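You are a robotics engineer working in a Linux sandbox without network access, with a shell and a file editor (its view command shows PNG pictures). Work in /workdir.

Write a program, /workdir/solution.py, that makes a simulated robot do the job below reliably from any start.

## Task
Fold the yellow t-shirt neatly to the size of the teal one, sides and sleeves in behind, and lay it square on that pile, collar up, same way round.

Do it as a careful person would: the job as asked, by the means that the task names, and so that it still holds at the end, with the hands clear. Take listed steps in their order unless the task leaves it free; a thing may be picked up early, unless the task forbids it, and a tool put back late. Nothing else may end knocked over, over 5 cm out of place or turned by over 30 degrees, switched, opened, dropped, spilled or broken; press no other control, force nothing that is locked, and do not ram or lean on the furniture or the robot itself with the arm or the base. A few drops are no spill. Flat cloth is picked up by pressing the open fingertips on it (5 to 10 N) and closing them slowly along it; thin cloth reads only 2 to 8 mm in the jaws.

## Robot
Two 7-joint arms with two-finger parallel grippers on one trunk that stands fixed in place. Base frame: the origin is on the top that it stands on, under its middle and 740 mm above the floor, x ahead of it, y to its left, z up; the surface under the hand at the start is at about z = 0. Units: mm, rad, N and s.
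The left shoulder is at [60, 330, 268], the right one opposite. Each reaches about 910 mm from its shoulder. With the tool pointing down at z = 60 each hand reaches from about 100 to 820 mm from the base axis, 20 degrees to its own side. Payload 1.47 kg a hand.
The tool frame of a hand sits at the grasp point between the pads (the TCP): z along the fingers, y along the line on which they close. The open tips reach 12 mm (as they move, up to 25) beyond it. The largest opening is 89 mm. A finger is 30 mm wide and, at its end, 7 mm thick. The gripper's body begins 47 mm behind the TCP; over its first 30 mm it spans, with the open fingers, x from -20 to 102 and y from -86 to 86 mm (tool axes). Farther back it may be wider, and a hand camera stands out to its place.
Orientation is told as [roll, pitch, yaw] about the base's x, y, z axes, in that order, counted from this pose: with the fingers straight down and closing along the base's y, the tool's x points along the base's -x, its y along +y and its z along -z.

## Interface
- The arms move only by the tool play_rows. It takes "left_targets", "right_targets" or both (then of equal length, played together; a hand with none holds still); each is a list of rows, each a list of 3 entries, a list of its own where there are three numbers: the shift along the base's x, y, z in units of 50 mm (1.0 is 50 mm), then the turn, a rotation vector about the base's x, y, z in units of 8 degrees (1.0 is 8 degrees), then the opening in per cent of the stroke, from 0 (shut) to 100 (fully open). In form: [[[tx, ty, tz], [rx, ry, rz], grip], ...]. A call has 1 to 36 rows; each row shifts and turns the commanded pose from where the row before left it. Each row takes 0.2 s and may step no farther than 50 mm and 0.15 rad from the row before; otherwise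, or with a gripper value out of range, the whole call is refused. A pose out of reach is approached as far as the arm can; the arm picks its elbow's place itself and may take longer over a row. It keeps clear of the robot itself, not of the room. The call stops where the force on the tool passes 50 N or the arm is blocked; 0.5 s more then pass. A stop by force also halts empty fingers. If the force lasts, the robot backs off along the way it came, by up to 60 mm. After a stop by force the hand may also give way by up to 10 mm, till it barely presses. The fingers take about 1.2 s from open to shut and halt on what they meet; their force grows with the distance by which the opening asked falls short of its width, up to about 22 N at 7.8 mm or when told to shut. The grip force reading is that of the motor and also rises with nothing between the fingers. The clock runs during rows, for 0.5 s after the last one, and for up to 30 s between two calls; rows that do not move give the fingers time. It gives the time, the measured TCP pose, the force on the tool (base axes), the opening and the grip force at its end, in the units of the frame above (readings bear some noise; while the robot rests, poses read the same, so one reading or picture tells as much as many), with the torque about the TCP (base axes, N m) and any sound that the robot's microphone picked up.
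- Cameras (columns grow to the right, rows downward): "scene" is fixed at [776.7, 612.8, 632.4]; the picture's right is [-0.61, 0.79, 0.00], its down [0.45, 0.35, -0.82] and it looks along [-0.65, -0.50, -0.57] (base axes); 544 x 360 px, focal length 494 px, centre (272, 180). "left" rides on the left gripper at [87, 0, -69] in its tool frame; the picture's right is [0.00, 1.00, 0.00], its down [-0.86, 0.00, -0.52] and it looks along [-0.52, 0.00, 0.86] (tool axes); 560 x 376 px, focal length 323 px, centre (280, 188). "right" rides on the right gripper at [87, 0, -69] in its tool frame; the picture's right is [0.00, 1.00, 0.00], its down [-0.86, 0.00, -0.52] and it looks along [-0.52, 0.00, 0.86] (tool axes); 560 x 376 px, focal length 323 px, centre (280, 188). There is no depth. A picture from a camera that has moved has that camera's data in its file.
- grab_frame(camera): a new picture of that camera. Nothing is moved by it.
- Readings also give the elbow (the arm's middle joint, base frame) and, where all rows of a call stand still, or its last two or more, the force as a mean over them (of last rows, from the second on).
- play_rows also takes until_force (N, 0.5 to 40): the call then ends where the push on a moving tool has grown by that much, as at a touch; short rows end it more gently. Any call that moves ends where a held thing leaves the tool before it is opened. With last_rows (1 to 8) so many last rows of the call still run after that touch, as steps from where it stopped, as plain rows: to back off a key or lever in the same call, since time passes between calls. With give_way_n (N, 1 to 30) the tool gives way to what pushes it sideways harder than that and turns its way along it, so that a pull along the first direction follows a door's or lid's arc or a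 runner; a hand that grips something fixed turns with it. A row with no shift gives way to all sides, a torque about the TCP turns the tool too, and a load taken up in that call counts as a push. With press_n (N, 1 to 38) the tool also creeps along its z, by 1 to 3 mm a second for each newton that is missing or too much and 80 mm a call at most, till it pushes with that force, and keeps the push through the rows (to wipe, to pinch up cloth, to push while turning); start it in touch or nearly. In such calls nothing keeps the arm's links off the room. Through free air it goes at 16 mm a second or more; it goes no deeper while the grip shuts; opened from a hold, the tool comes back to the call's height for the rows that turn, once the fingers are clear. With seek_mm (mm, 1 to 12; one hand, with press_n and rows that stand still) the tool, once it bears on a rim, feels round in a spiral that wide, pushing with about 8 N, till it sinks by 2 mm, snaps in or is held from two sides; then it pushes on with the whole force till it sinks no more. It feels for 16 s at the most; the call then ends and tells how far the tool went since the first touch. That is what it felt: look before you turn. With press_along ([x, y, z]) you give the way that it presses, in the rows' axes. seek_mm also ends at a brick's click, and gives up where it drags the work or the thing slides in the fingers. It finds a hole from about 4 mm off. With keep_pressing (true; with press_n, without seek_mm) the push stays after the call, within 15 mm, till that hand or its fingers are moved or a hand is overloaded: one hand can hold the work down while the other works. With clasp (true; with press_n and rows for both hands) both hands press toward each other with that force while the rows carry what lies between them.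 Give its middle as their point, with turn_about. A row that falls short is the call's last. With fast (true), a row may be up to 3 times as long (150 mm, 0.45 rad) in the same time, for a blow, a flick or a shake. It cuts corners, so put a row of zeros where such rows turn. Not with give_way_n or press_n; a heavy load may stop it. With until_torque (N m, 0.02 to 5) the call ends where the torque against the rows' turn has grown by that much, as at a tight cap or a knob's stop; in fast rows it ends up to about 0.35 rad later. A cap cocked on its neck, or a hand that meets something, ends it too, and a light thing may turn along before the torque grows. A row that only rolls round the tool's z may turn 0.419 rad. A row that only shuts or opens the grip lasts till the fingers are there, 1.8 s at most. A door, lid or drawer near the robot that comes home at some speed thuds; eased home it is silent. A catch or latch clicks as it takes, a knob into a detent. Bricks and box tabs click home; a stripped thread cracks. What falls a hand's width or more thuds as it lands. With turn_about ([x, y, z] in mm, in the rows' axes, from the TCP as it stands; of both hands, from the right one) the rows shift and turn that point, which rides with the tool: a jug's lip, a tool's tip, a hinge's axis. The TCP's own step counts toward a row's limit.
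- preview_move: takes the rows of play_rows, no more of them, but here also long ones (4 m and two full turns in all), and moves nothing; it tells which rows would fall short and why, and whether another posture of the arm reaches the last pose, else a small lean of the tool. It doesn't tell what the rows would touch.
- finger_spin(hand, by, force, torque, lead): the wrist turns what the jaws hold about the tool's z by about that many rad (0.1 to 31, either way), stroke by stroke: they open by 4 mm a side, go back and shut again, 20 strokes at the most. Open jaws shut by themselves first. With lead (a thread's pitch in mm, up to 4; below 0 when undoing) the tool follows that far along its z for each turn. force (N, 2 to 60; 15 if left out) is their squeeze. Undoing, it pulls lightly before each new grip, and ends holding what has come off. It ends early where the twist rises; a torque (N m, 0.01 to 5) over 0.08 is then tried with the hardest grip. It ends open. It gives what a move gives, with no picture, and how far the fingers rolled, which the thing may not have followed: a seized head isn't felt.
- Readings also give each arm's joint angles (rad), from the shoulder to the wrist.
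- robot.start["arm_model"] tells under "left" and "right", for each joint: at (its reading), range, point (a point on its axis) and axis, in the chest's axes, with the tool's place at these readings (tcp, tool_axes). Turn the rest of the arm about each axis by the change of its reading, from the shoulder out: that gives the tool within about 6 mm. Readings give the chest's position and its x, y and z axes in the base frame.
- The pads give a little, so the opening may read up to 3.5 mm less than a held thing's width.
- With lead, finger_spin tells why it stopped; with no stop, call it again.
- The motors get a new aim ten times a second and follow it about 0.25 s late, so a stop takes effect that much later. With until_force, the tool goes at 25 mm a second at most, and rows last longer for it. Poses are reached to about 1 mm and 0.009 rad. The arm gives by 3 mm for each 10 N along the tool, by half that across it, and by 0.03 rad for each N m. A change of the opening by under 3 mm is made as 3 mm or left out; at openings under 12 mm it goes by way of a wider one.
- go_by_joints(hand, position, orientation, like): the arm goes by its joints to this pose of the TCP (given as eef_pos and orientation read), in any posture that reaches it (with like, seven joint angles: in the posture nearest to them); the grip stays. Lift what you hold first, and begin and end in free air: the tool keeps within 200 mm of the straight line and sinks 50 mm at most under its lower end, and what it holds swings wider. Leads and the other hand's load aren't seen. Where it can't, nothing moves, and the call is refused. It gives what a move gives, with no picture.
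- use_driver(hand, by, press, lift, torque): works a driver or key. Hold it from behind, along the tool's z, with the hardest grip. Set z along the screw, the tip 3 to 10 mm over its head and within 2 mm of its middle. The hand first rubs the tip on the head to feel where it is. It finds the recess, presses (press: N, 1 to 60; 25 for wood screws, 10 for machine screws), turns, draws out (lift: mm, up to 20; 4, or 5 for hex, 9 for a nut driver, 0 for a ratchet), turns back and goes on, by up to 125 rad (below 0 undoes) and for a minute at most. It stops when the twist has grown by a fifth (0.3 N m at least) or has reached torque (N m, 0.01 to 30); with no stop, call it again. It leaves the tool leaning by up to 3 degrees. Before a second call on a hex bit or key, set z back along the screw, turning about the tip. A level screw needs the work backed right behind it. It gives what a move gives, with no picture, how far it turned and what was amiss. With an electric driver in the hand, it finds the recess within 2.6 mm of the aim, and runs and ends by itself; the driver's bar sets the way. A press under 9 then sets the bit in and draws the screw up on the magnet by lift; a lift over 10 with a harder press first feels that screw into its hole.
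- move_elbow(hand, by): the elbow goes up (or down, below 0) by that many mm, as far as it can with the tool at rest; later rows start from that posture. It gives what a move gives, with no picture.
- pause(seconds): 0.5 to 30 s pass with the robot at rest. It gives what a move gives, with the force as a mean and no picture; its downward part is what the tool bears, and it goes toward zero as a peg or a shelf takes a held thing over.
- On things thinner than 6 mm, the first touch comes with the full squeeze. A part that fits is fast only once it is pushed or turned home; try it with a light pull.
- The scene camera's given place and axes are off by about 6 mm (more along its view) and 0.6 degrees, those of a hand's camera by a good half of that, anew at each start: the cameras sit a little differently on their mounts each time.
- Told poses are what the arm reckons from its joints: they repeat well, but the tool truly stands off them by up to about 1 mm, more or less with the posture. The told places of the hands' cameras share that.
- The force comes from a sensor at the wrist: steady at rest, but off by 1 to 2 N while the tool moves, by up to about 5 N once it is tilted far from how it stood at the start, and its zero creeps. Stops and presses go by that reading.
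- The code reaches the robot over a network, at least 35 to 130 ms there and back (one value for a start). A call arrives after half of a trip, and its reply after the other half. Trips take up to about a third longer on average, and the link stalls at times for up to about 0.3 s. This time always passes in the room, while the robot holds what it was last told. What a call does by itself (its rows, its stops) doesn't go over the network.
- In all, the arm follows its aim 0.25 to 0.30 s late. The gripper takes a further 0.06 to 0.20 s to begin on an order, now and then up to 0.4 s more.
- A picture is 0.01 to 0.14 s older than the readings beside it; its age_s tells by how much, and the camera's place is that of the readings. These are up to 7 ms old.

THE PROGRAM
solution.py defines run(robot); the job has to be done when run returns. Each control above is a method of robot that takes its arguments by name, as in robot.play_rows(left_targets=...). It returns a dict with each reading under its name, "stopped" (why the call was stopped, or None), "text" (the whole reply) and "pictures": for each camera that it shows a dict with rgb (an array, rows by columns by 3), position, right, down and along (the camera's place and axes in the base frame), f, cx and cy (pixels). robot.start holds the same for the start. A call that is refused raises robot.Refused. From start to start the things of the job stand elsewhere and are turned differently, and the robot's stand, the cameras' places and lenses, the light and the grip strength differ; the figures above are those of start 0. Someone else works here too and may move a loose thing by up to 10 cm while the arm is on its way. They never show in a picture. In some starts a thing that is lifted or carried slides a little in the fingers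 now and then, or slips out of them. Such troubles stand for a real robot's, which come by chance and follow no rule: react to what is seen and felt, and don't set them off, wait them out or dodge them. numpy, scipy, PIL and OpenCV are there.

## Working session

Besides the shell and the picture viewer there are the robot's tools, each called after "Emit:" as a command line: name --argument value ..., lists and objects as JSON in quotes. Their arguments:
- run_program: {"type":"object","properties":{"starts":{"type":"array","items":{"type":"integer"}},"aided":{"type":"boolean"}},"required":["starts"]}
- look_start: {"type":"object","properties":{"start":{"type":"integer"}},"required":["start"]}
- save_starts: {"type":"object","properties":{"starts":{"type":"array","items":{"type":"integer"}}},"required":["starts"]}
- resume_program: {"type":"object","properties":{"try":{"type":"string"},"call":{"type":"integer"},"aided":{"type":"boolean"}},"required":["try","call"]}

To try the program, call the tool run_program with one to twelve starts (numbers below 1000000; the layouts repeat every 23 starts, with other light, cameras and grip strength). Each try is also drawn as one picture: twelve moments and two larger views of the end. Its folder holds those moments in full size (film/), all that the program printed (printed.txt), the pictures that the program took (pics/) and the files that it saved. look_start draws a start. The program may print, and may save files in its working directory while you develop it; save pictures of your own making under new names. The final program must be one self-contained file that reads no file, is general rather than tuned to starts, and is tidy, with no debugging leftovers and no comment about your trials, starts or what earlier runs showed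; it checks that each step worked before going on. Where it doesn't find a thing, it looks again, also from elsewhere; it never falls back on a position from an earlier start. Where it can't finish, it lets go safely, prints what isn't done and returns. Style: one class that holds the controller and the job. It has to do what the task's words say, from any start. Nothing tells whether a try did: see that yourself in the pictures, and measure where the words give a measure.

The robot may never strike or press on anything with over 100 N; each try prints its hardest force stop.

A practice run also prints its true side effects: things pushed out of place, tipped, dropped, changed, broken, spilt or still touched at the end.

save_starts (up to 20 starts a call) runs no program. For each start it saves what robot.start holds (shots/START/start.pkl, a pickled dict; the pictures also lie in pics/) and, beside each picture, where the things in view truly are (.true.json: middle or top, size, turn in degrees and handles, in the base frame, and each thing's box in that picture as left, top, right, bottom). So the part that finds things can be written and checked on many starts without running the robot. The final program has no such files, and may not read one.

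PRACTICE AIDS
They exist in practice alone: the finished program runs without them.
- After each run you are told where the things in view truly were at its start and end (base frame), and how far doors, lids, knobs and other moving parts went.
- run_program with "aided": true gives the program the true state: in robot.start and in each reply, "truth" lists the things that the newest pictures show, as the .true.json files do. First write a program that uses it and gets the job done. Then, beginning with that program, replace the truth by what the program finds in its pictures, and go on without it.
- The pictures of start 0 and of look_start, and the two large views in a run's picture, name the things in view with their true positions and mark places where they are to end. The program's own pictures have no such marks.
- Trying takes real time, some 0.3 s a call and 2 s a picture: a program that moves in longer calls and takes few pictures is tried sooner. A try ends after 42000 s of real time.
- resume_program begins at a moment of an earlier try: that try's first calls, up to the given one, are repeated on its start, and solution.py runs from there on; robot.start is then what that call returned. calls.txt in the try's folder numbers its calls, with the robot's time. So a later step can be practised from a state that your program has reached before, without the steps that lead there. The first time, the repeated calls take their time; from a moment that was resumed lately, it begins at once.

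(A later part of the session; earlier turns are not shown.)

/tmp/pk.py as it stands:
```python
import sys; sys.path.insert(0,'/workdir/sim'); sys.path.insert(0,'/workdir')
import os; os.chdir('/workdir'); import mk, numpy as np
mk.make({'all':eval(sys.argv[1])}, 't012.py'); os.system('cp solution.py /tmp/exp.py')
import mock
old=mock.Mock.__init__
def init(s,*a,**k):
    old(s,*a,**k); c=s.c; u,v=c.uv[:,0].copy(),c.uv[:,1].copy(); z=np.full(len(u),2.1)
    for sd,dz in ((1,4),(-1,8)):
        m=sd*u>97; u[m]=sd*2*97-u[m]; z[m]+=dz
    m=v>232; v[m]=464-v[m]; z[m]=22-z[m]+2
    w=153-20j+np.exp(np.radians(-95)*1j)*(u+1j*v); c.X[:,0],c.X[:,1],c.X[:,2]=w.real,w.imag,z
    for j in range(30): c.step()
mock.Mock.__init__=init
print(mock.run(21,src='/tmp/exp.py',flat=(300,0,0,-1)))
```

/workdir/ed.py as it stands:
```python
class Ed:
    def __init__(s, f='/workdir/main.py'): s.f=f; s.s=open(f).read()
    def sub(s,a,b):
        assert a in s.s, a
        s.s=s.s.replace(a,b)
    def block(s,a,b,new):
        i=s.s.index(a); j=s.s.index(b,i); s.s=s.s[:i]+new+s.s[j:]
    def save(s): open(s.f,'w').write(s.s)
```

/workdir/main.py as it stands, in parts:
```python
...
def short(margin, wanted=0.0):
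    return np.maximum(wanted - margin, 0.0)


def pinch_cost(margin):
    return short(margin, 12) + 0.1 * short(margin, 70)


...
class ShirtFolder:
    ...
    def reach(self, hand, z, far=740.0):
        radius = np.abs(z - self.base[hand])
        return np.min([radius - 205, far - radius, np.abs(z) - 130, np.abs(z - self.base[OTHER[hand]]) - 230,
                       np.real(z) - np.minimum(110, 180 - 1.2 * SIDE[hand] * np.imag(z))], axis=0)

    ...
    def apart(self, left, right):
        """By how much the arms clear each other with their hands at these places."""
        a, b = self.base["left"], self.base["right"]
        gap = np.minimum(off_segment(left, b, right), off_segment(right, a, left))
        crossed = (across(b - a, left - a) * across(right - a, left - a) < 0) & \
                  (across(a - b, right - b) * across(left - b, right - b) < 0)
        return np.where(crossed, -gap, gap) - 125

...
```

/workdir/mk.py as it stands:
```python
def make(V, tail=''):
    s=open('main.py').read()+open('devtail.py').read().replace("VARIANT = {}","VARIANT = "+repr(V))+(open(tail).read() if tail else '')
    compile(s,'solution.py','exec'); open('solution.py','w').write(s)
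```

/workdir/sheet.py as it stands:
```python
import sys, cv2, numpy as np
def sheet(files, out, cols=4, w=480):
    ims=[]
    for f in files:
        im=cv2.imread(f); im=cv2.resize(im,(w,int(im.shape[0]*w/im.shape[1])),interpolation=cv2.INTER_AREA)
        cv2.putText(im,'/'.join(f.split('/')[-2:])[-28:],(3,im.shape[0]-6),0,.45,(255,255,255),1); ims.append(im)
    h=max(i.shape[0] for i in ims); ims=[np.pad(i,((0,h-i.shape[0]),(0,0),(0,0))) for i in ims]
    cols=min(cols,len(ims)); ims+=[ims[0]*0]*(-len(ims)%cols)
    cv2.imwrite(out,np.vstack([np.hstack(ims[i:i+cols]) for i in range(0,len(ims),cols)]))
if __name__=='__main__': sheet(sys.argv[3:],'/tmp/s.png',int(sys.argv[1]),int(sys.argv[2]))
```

```bash
cd /workdir && python3 - <<'E'
from ed import Ed
e=Ed()
e.sub("edge - inset, gap - depth + edge - inset)","edge - inset, min(gap - depth + edge - inset, 86))")
e.save()
E
sed -i 's/for j in range(30): c.step()/c.U[:]=0; s.awake=0/' /tmp/pk.py
for v in "END=1" "END=-1,TILT=.15,LEAN=.5,PACKET_GRASP=(55,70)"; do python3 /tmp/pk.py "dict($v)"; cut -c1-200 /tmp/mock/start21/log.txt | tail -42; done
```

```text
21 L21 FAIL t=80 act=37 prev=11 wall=38 {'off': [6, -7], 'edges': [-154.0, -151.0, -79.0, -119.0], 'neck': [-121, 50], 'top': 63, 'red': 0, 'fill': 0.54} |  | ['bump']
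variant END 1
  #2 [0|6.8] find_pile/find_pile/fly n=31 L[416, 268, 352] F[0, 0, 0] w89.0/0 R[259, -567, 324] F[0, 0, 0] w89.0/0
  pile (454+258j) yaw 56 size (199+243j) edges [(-45, 542.0), (45, 670.0)]
  #5 [0|9.5] prepare/look/fly n=10 L[245, 12, 522] F[0, 0, 0] w89.0/0 R[259, -568, 324] F[0, 0, 0] w89.0/0
  #8 [1|14.0] prepare/park n=19 L[259, 568, 324] F[0, 0, 0] w89.0/0
NOTE 1 fold misfit=12.92 at (141-21j) -5
  slide left 13 to (414+218j) turn -150 cost 1092 -> 7
  #12 [1|18.2] stack/stack/slide n=13 L[454, 258, 111] F[0, 0, 0] w89.0/0 R[259, -568, 324] F[0, 0, 0] w89.0/0
  #13 [1|19.3] stack/stack/slide n=3 L[454, 258, 58] F[0, 0, 0] w89.0/0
  #14 [1|20.6] stack/stack/slide/press n=4 L[454, 258, 52] F[0, 0, 8] w89.0/0
  #15 [1|26.1] stack/stack/slide n=25 L[414, 218, 52] F[0, 0, 8] w89.0/0
  #16 [1|27.0] stack/stack/slide n=2 L[414, 218, 116] F[0, 0, 0] w89.0/0
  #18 [1|30.8] find_pile/find_pile/fly n=16 L[367, 232, 352] F[0, 0, 0] w89.0/0 R[259, -567, 324] F[0, 0, 0] w89.0/0
  pile (408+212j) yaw -87 size (200+244j) edges [(-45, 542.0), (45, 670.0)]
  #21 [1|34.1] stack/stack/park n=13 L[259, 568, 324] F[0, 0, 0] w89.0/0
  #25 [2|39.1] stack/stack/take n=17 L[372, 31, 99] F[0, 0, 0] w65.3/0 R[359, -114, 99] F[0, 0, 0] w65.0/0
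  sight left (382+30j) (4+4j)
  sight right (368-115j) -4j
  #28 [2|40.6] stack/stack/take n=4 L[376, 34, 46] F[0, 0, 0] w65.3/0 R[358, -118, 46] F[0, 0, 0] w65.0/0
  #29 [2|41.9] stack/stack/take/pinch/press n=4 L[376, 34, 25] F[0, 0, 8] w65.3/0 R[358, -118, 25] F[0, 0, 5] w65.0/0
  #30 [3|43.8] stack/stack/take/pinch n=7 L[347, 37, 26] F[0, -4, 7] w13.3/20 R[330, -116, 25] F[0, 4, 7] w5.2/20
  #31 [5|45.7] stack/stack n=7 L[234, 44, 200] F[0, -1, 0] w13.3/20 R[220, -101, 200] F[0, 1, 0] w5.2/20
  #33 [8|49.5] stack/stack n=16 L[522, 291, 278] F[0, -2, 0] w13.3/20 R[528, 143, 277] F[0, 2, 0] w5.2/20
  #35 [10|52.1] stack/stack n=10 L[366, 282, 138] F[0, -1, 0] w13.3/20 R[374, 137, 138] F[0, 1, 0] w5.2/20
  #37 [11|53.3] stack/stack n=3 L[331, 281, 88] F[0, -2, 0] w13.3/20 R[339, 135, 88] F[0, 2, 0] w5.2/20
  #39 [12|54.3] stack/release/release n=2 L[331, 281, 88] F[0, 0, 0] w30.0/0 R[339, 135, 88] F[0, 0, 0] w30.0/0
  #40 [13|55.6] stack/release/release n=4 L[331, 281, 163] F[0, 0, 0] w30.0/0 R[339, 135, 163] F[0, 0, 0] w30.0/0
  #43 [18|60.7] check/look/fly n=22 L[362, 228, 352] F[0, 0, 0] w89.0/0 R[259, -568, 324] F[0, 0, 0] w89.0/0
NOTE 2 pile low=[28.23, 140.66] high=[32.19, 64.21] at (408+212j) -177
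  slide left 12 to (448+252j) turn 135 cost 2543 -> 213
  #48 [22|64.2] slide n=13 L[408, 212, 139] F[0, 0, 0] w89.0/0 R[259, -568, 324] F[0, 0, 0] w89.0/0
  #49 [23|65.3] slide n=3 L[408, 212, 86] F[0, 0, 0] w89.0/0
  #50 [24|66.6] slide/press n=4 L[408, 212, 63] F[0, 0, 0] w89.0/0
  #51 [26|67.9] slide/press n=4 L[408, 212, 53] F[0, 0, 9] w89.0/0
  #52 [31|73.2] slide n=24 L[454, 258, 52] F[0, 0, 8] w89.0/0
  #53 [33|74.3] slide n=3 L[454, 258, 144] F[0, 0, 0] w89.0/0
  #55 [36|77.5] check/look/fly n=13 L[406, 267, 352] F[0, 0, 0] w89.0/0 R[259, -567, 324] F[0, 0, 0] w89.0/0
  #58 [38|79.6] check/look/fly n=7 L[245, 157, 353] F[0, 0, 0] w89.0/0 R[259, -568, 324] F[0, 0, 0] w89.0/0
NOTE 3 pile low=[136.16, -87.72] high=[132.62, -151.13] at (454+258j) -34
21 L21 FAIL t=35 act=0 prev=8 wall=1 {'off': [8, -143], 'edges': [258.0, 291.0, 188.0, 208.0], 'neck': [257, 419], 'top': 22, 'red': 0, 'fill': 0.03} |  | []
variant END -1
variant TILT 0.15
variant LEAN 0.5
variant PACKET_GRASP (55, 70)
  #2 [0|6.8] find_pile/find_pile/fly n=31 L[416, 268, 352] F[0, 0, 0] w89.0/0 R[259, -567, 324] F[0, 0, 0] w89.0/0
  pile (454+258j) yaw 56 size (199+243j) edges [(-45, 542.0), (45, 670.0)]
  #5 [0|9.5] prepare/look/fly n=10 L[245, 12, 522] F[0, 0, 0] w89.0/0 R[259, -568, 324] F[0, 0, 0] w89.0/0
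  #8 [0|14.0] prepare/park n=19 L[259, 568, 324] F[0, 0, 0] w89.0/0
NOTE 1 fold misfit=12.92 at (141-21j) -5
  slide left 11 to (454+258j) turn -150 cost 1128 -> 7
  #12 [1|18.2] stack/stack/slide n=13 L[454, 258, 111] F[0, 0, 0] w89.0/0 R[259, -568, 324] F[0, 0, 0] w89.0/0
  #13 [1|19.3] stack/stack/slide n=3 L[454, 258, 58] F[0, 0, 0] w89.0/0
  #14 [1|20.6] stack/stack/slide/press n=4 L[454, 258, 52] F[0, 0, 8] w89.0/0
  #15 [1|25.9] stack/stack/slide n=24 L[454, 258, 52] F[0, 0, 8] w89.0/0
  #16 [1|26.8] stack/stack/slide n=2 L[454, 258, 116] F[0, 0, 0] w89.0/0
  #18 [1|30.6] find_pile/find_pile/fly n=16 L[406, 266, 352] F[0, 0, 0] w89.0/0 R[259, -567, 324] F[0, 0, 0] w89.0/0
  pile (448+253j) yaw -87 size (199+243j) edges [(-45, 542.0), (45, 670.0)]
  #21 [1|33.9] stack/stack/park n=13 L[259, 568, 324] F[0, 0, 0] w89.0/0
  #24 preview stack/stack/plan_stack/plan_take/approach/feasible: would fall short: row 11 (right: stretched or joint at its end [0.77, 1.27, 0.15, 0.29, 0.1, 1.83, 2.37] short by 7 mm)
  #25 preview stack/stack/plan_stack/plan_take/approach/feasible: would fall short: row 4 (the arm would meet the other arm)
HITCH the pile cannot be reached
```

```bash
cd /workdir && python3 /tmp/pk.py "dict(END=1)" >/dev/null; python3 sheet.py 3 560 /tmp/mock/start21/film0.png /tmp/mock/start21/note0[123].png; cp /tmp/mock/start21/film0.png /tmp/f.png
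```

```text
(no output)
```

View /tmp/f.png

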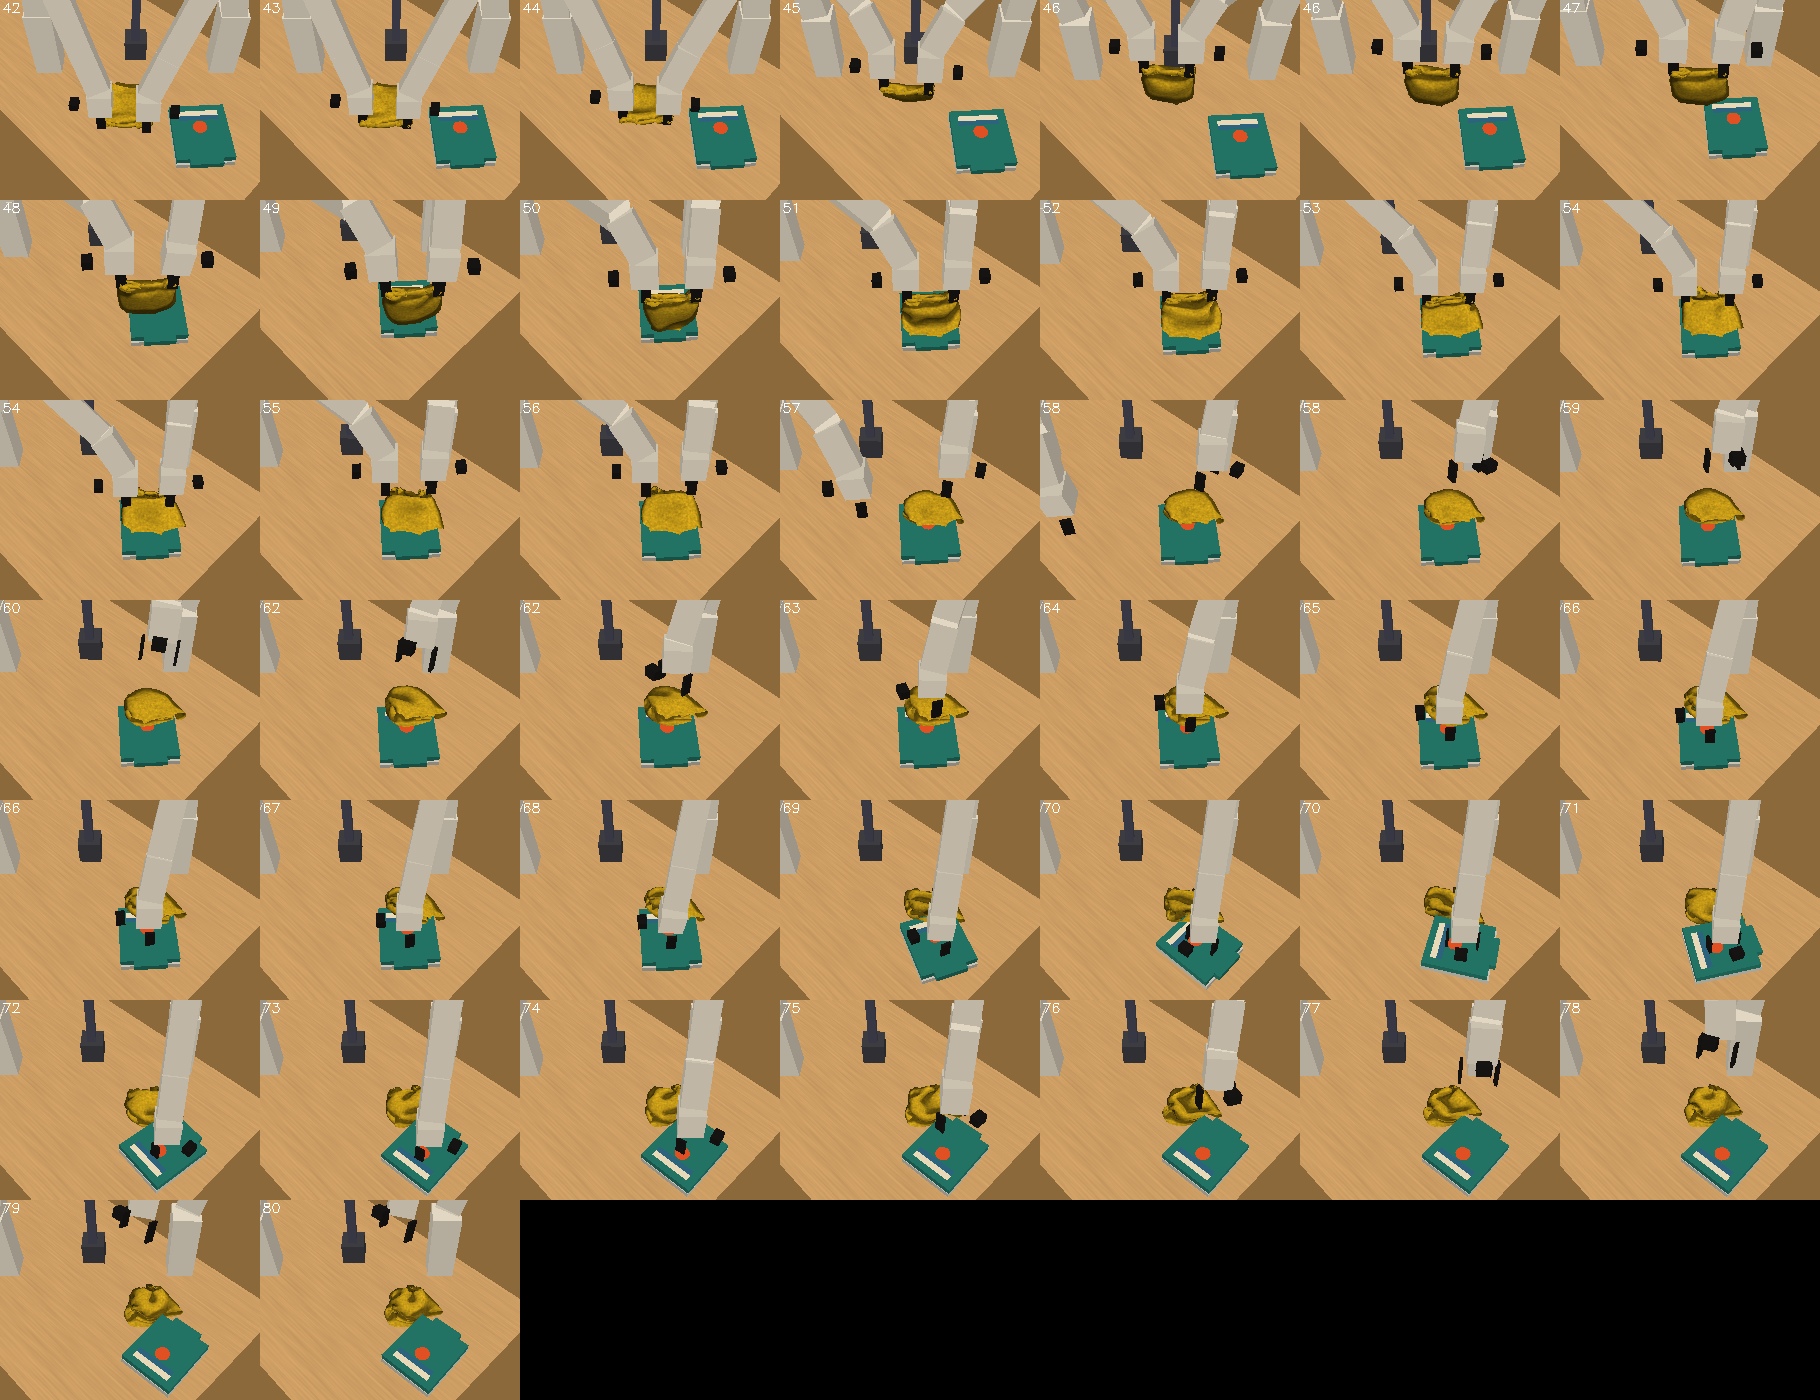

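```bash
cd /workdir && python3 - <<'E'
from ed import Ed
e=Ed()
e.sub('''            cost += 2 * (short(self.reach("left", left, far), 10) + short(self.reach("right", right, far), 10)) + 2 * short(self.apart(left, right), 5)
''','''            cost += 2 * (pinch_cost(self.reach("left", left, far)) + pinch_cost(self.reach("right", right, far))) + 2 * short(self.apart(left, right), 5)
''')
e.save()
E
python3 /tmp/pk.py "dict(END=-1,TILT=.12,PACKET_GRASP=(55,70))"; cut -c1-200 /tmp/mock/start21/log.txt | grep "slide left\|HITCH\|preview\|Trace"
```

```text
21 L21 FAIL t=80 act=37 prev=11 wall=38 {'off': [12, -22], 'edges': [-65.0, -38.0, -147.0, -229.0], 'neck': [-38, -21], 'top': 65, 'red': 0, 'fill': 0.41} |  | ['bump']
  slide left 12 to (454+238j) turn -150 cost 1194 -> 6
  slide left 12 to (448+253j) turn 150 cost 2153 -> 207
```

Emit:
resume_program --try "010_start21" --call 243 --aided true

```text
start 21: the program ran to its end; ended at 459 s after 56 calls; force stops 0; side effects: tee pile was pushed out of place; picture: runs/012_start21/film.png
truly, at the start (base frame, mm): yellow t-shirt middle [310.0, -70.0, 26.0], its own corners (two of the hem, then the upper outer ends) [[305.0, -51.0, 1.0], [278.0, -112.0, 1.0], [261.0, -151.0, 5.0], [332.0, 27.0, 1.0]], the middle of its top edge [217.0, -136.0, 1.0], 24% lying open; folded teal t-shirt middle [458.0, 259.0, 31.0], turned 56.0 degrees; folded white t-shirt middle [458.0, 262.0, 10.0], turned 54.0 degrees
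truly, at the end (base frame, mm): yellow t-shirt middle [465.0, 261.0, 51.0], its own corners (two of the hem, then the upper outer ends) [[397.0, 324.0, 30.0], [473.0, 358.0, 12.0], [506.0, 320.0, 51.0], [409.0, 271.0, 58.0]], the middle of its top edge [410.0, 323.0, 34.0], 26% lying open; folded teal t-shirt middle [473.0, 223.0, 31.0], turned -74.0 degrees; folded white t-shirt middle [469.0, 216.0, 10.0], turned -76.0 degrees
EXC Hitch('stopped in row 2 (left hand): the held thing left the tool; the commanded pose is now the mea
```

```bash
cd /workdir; cut -c1-260 runs/012_start21/log.txt; ls runs/012_start21; python3 sheet.py 3 544 runs/012_start21/scene*.jpg runs/012_start21/note02.png
```

```text
variant END -1
variant TILT 0.12
variant PACKET_GRASP (55, 70)
  #2 [7|376.0] find_pile/find_pile/fly n=13 L[416, 268, 352] F[0, 0, 0] w88.7/0 R[259, -568, 324] F[0, 0, 0] w88.4/0
  pile (464+260j) yaw 57 size (189+230j) edges [(-45, 542.0), (45, 670.0)]
  #5 [15|378.9] prepare/look/fly n=10 L[246, 12, 522] F[0, 1, 0] w88.7/0 R[259, -568, 324] F[0, 0, 0] w88.4/0
  #8 [27|383.7] prepare/park n=19 L[259, 568, 324] F[0, 0, 0] w88.7/0
NOTE 1 fold misfit=13.49 at (153-20j) -5
  truth {'centre': [274.0, -30.0, 13.0], 'corners': [[184.0, 71.0, 21.0], [159.0, -104.0, 9.0], [361.0, -129.0, 26.0], [379.0, 52.0, 13.0]], 'top_z': 38.0, 'own_corners': [[174.0, 29.0, 13.0], [185.0, -65.0, 13.0], [237.0, -84.0, 18.0], [229.0, 18.0, 13.0]], '
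  slide left 13 to (464+220j) turn -150 cost 1246 -> 6
  #12 [42|389.9] stack/stack/slide n=13 L[463, 260, 111] F[0, 0, 0] w88.7/0 R[259, -568, 324] F[0, 0, 0] w88.4/0
  #13 [47|391.9] stack/stack/slide n=3 L[464, 260, 58] F[0, 0, 0] w88.7/0
  #14 [52|393.5] stack/stack/slide/press n=4 L[464, 260, 50] F[-1, 0, 4] w88.7/0
  #15 [83|399.1] stack/stack/slide n=25 L[464, 218, 48] F[-1, -2, 8] w89.8/1
  #16 [88|400.1] stack/stack/slide n=2 L[463, 219, 113] F[0, 0, 0] w88.7/0
  #18 [98|404.2] find_pile/find_pile/fly n=16 L[418, 233, 353] F[0, 0, 0] w88.7/0 R[259, -568, 324] F[0, 0, 0] w88.4/0
  pile (475+225j) yaw -73 size (188+230j) edges [(-45, 542.0), (45, 670.0)]
  #21 [108|407.6] stack/stack/park n=13 L[259, 567, 324] F[0, 0, 0] w88.7/0
  #25 [128|413.3] stack/stack/take n=16 L[192, 49, 99] F[0, 0, 0] w70.0/0 R[174, -96, 99] F[0, 0, 0] w80.2/0
  sight left (179+50j) (-8+2j)
  sight right (156-94j) (-8+0j)
  #28 [142|415.6] stack/stack/take n=4 L[189, 51, 46] F[0, 0, 0] w70.0/0 R[169, -95, 46] F[0, 0, 0] w80.2/0
  #29 [164|417.0] stack/stack/take/pinch/press n=4 L[189, 50, 36] F[0, 0, 0] w70.0/0 R[170, -95, 36] F[0, 0, 0] w80.2/0
  #30 [184|418.4] stack/stack/take/pinch/press n=4 L[190, 50, 27] F[0, 0, 1] w70.0/0 R[172, -95, 26] F[0, 0, 0] w80.9/0
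  #31 [208|419.9] stack/stack/take/pinch/press n=4 L[191, 50, 23] F[-1, 1, 6] w70.7/2 R[172, -94, 19] F[-3, -3, 10] w83.0/5
  #32 [267|422.4] stack/stack/take/pinch n=7 L[223, 46, 31] F[-1, 0, 14] w9.5/18 R[211, -95, 31] F[1, -1, 14] w15.3/9
  #33 [326|424.5] stack/stack n=6 L[336, 38, 168] F[0, -2, 0] w8.2/22 R[322, -111, 169] F[0, 1, 0] w9.2/19
  #35 [395|427.6] stack/stack n=12 L[339, 259, 250] F[0, 0, 0] w7.5/21 R[382, 121, 251] F[0, 0, 0] w9.2/19
  #37 [576|430.7] stack/stack n=8 L[464, 299, 138] F[0, 0, 0] w7.5/22 R[506, 159, 140] F[0, 0, 0] w9.2/19
  #39 [668|432.0] stack/stack n=3 L[498, 308, 88] F[-1, 0, 1] w7.5/22 R[540, 169, 88] F[0, -1, 2] w9.2/18
  #41 [754|434.5] stack/release/release n=2 L[498, 308, 88] F[0, 0, 0] w29.6/0 R[540, 169, 86] F[0, 0, 1] w29.9/0
  #42 [791|436.0] stack/release/release n=4 L[497, 308, 163] F[-1, 0, 0] w29.6/0 R[540, 170, 163] F[-1, 0, 0] w29.9/0
  #45 [828|442.3] check/look/fly n=24 L[429, 237, 353] F[0, 0, 0] w88.7/0 R[261, -567, 325] F[0, 0, 0] w88.7/0
TRUTH laid corners [np.complex128(101+95j), np.complex128(-83+83j), np.complex128(-94-97j), np.complex128(95-112j)] own [(np.complex128(45-93j), 65.0), (np.complex128(-44-96j), 53.0), (np.complex128(-53-32j), 51.0), (np.complex128(44-34j), 58.0)] neck (10-88j)
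TRUTH laid folded teal t-shirt [473.0, 223.0, 31.0] -74.0 believed (475+225j) -73.0
TRUTH laid folded white t-shirt [469.0, 216.0, 10.0] -76.0 believed (475+225j) -73.0
NOTE 2 pile low=[-2.2, -0.52] high=[10.87, -16.87] at (475+225j) -163
  truth {'centre': [471.0, 229.0, 55.0], 'corners': [[354.0, 294.0, 53.0], [420.0, 121.0, 71.0], [595.0, 164.0, 46.0], [554.0, 349.0, 49.0]], 'top_z': 83.0, 'own_corners': [[551.0, 296.0, 65.0], [580.0, 212.0, 53.0], [521.0, 184.0, 51.0], [495.0, 277.0, 58.0]]
  slide left 12 to (455+265j) turn 135 cost 2168 -> 205
  #50 [848|446.8] slide n=13 L[475, 225, 139] F[0, 0, 0] w88.7/0 R[258, -567, 324] F[0, 0, 0] w88.7/0
  #51 [857|448.0] slide n=3 L[475, 225, 86] F[0, 0, 0] w88.7/0
  #52 [880|449.4] slide/press n=4 L[475, 225, 74] F[0, 0, 0] w88.7/0
  #53 [908|450.8] slide/press n=4 L[475, 225, 62] F[0, 0, 3] w88.7/0
  #54 [942|452.2] slide/press n=4 L[476, 225, 60] F[0, 1, 6] w89.1/0
  #55 [1166|457.4] slide n=23 L[462, 261, 56] F[-2, 3, 9] w91.1/3
  #56 [1197|458.5] slide n=2 L[462, 260, 141] F[0, 0, 1] w88.7/0 STOP stopped in row 2 (left hand): the held thing left the tool; the commanded pose is now the measured one
Traceback (most recent call last):
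  File "solution.py", line 1418, in run
    job.run()
    ~~~~~~~^^
  File "solution.py", line 1405, in run
    self.slide(self.home_cost, PILE_TOP + 28, self.home)
    ~~~~~~~~~~^^^^^^^^^^^^^^^^^^^^^^^^^^^^^^^^^^^^^^^^^^
  File "solution.py", line 1059, in slide
    self.move({hand: [Pose(height=top + 50)]})
    ~~~~~~~~~^^^^^^^^^^^^^^^^^^^^^^^^^^^^^^^^^
  File "solution.py", line 1285, in move
    super().move({h: p[i:i + part] for h, p in paths.items()}, *a, **(k if i + part >= n else {**k, "dwell": 0}))
    ~~~~~~~~~~~~^^^^^^^^^^^^^^^^^^^^^^^^^^^^^^^^^^^^^^^^^^^^^^^^^^^^^^^^^^^^^^^^^^^^^^^^^^^^^^^^^^^^^^^^^^^^^^^^^
  File "solution.py", line 294, in move
    self.play(self.rows(paths, step, 0.135, dwell), **options)
    ~~~~~~~~~^^^^^^^^^^^^^^^^^^^^^^^^^^^^^^^^^^^^^^^^^^^^^^^^^
  File "solution.py", line 289, in play
    raise Hitch(self.state["stopped"])
<run_path>.Hitch: stopped in row 2 (left hand): the held thing left the tool; the commanded pose is now the measured one

calls.txt
film
film.png
log.txt
note01.png
note02.png
pics
printed.txt
scene034_held.jpg
scene036_held.jpg
scene038_held.jpg
scene040_held.jpg
scene043_free.jpg
scene048_laid.jpg
solution.py
view01.npz
view02.npz
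```

View /tmp/s.png

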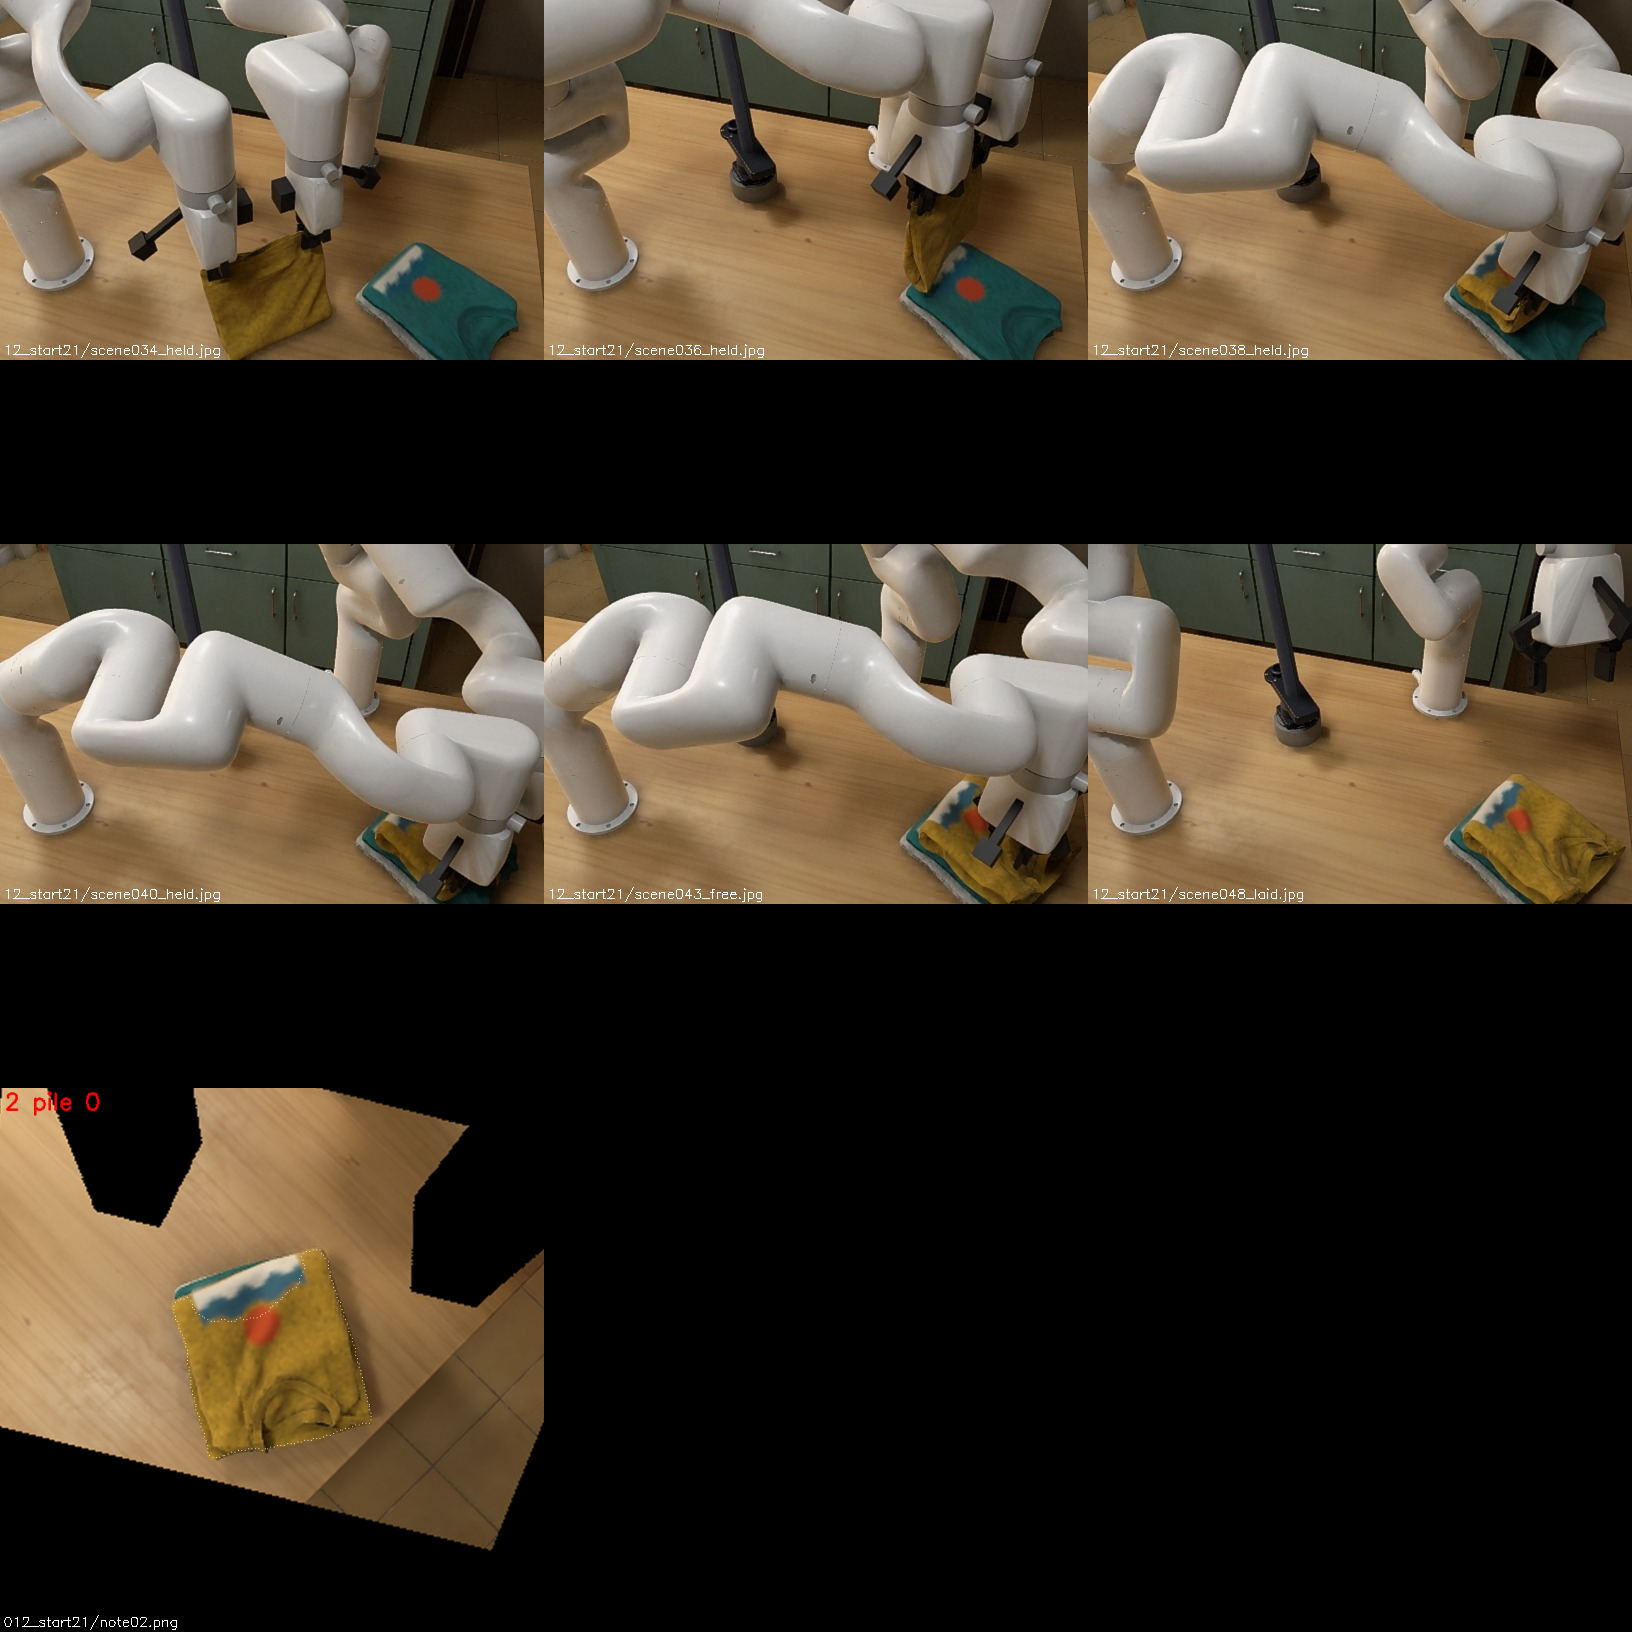

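```bash
cd /workdir
ls runs/012_start21/pics | tail -12; python3 - <<'E'
import cv2,glob
fs=sorted(glob.glob('/workdir/runs/012_start21/pics/*left.png'))
a=cv2.imread(fs[-1]); b=cv2.imread(sorted(glob.glob('/workdir/runs/012_start21/pics/*scene.png'))[-1])
import numpy as np
A=cv2.resize(a[30:300,130:430],None,fx=3,fy=3,interpolation=cv2.INTER_CUBIC); B=cv2.resize(b[200:360,364:544],(911,810),interpolation=cv2.INTER_CUBIC)
cv2.imwrite('/tmp/s.png',np.hstack([A,B]))
E
```

```text
319_scene.json
319_scene.png
321_scene.json
321_scene.png
324_scene.json
324_scene.png
327_left.json
327_left.png
328_left.json
328_left.png
329_scene.json
329_scene.png
```

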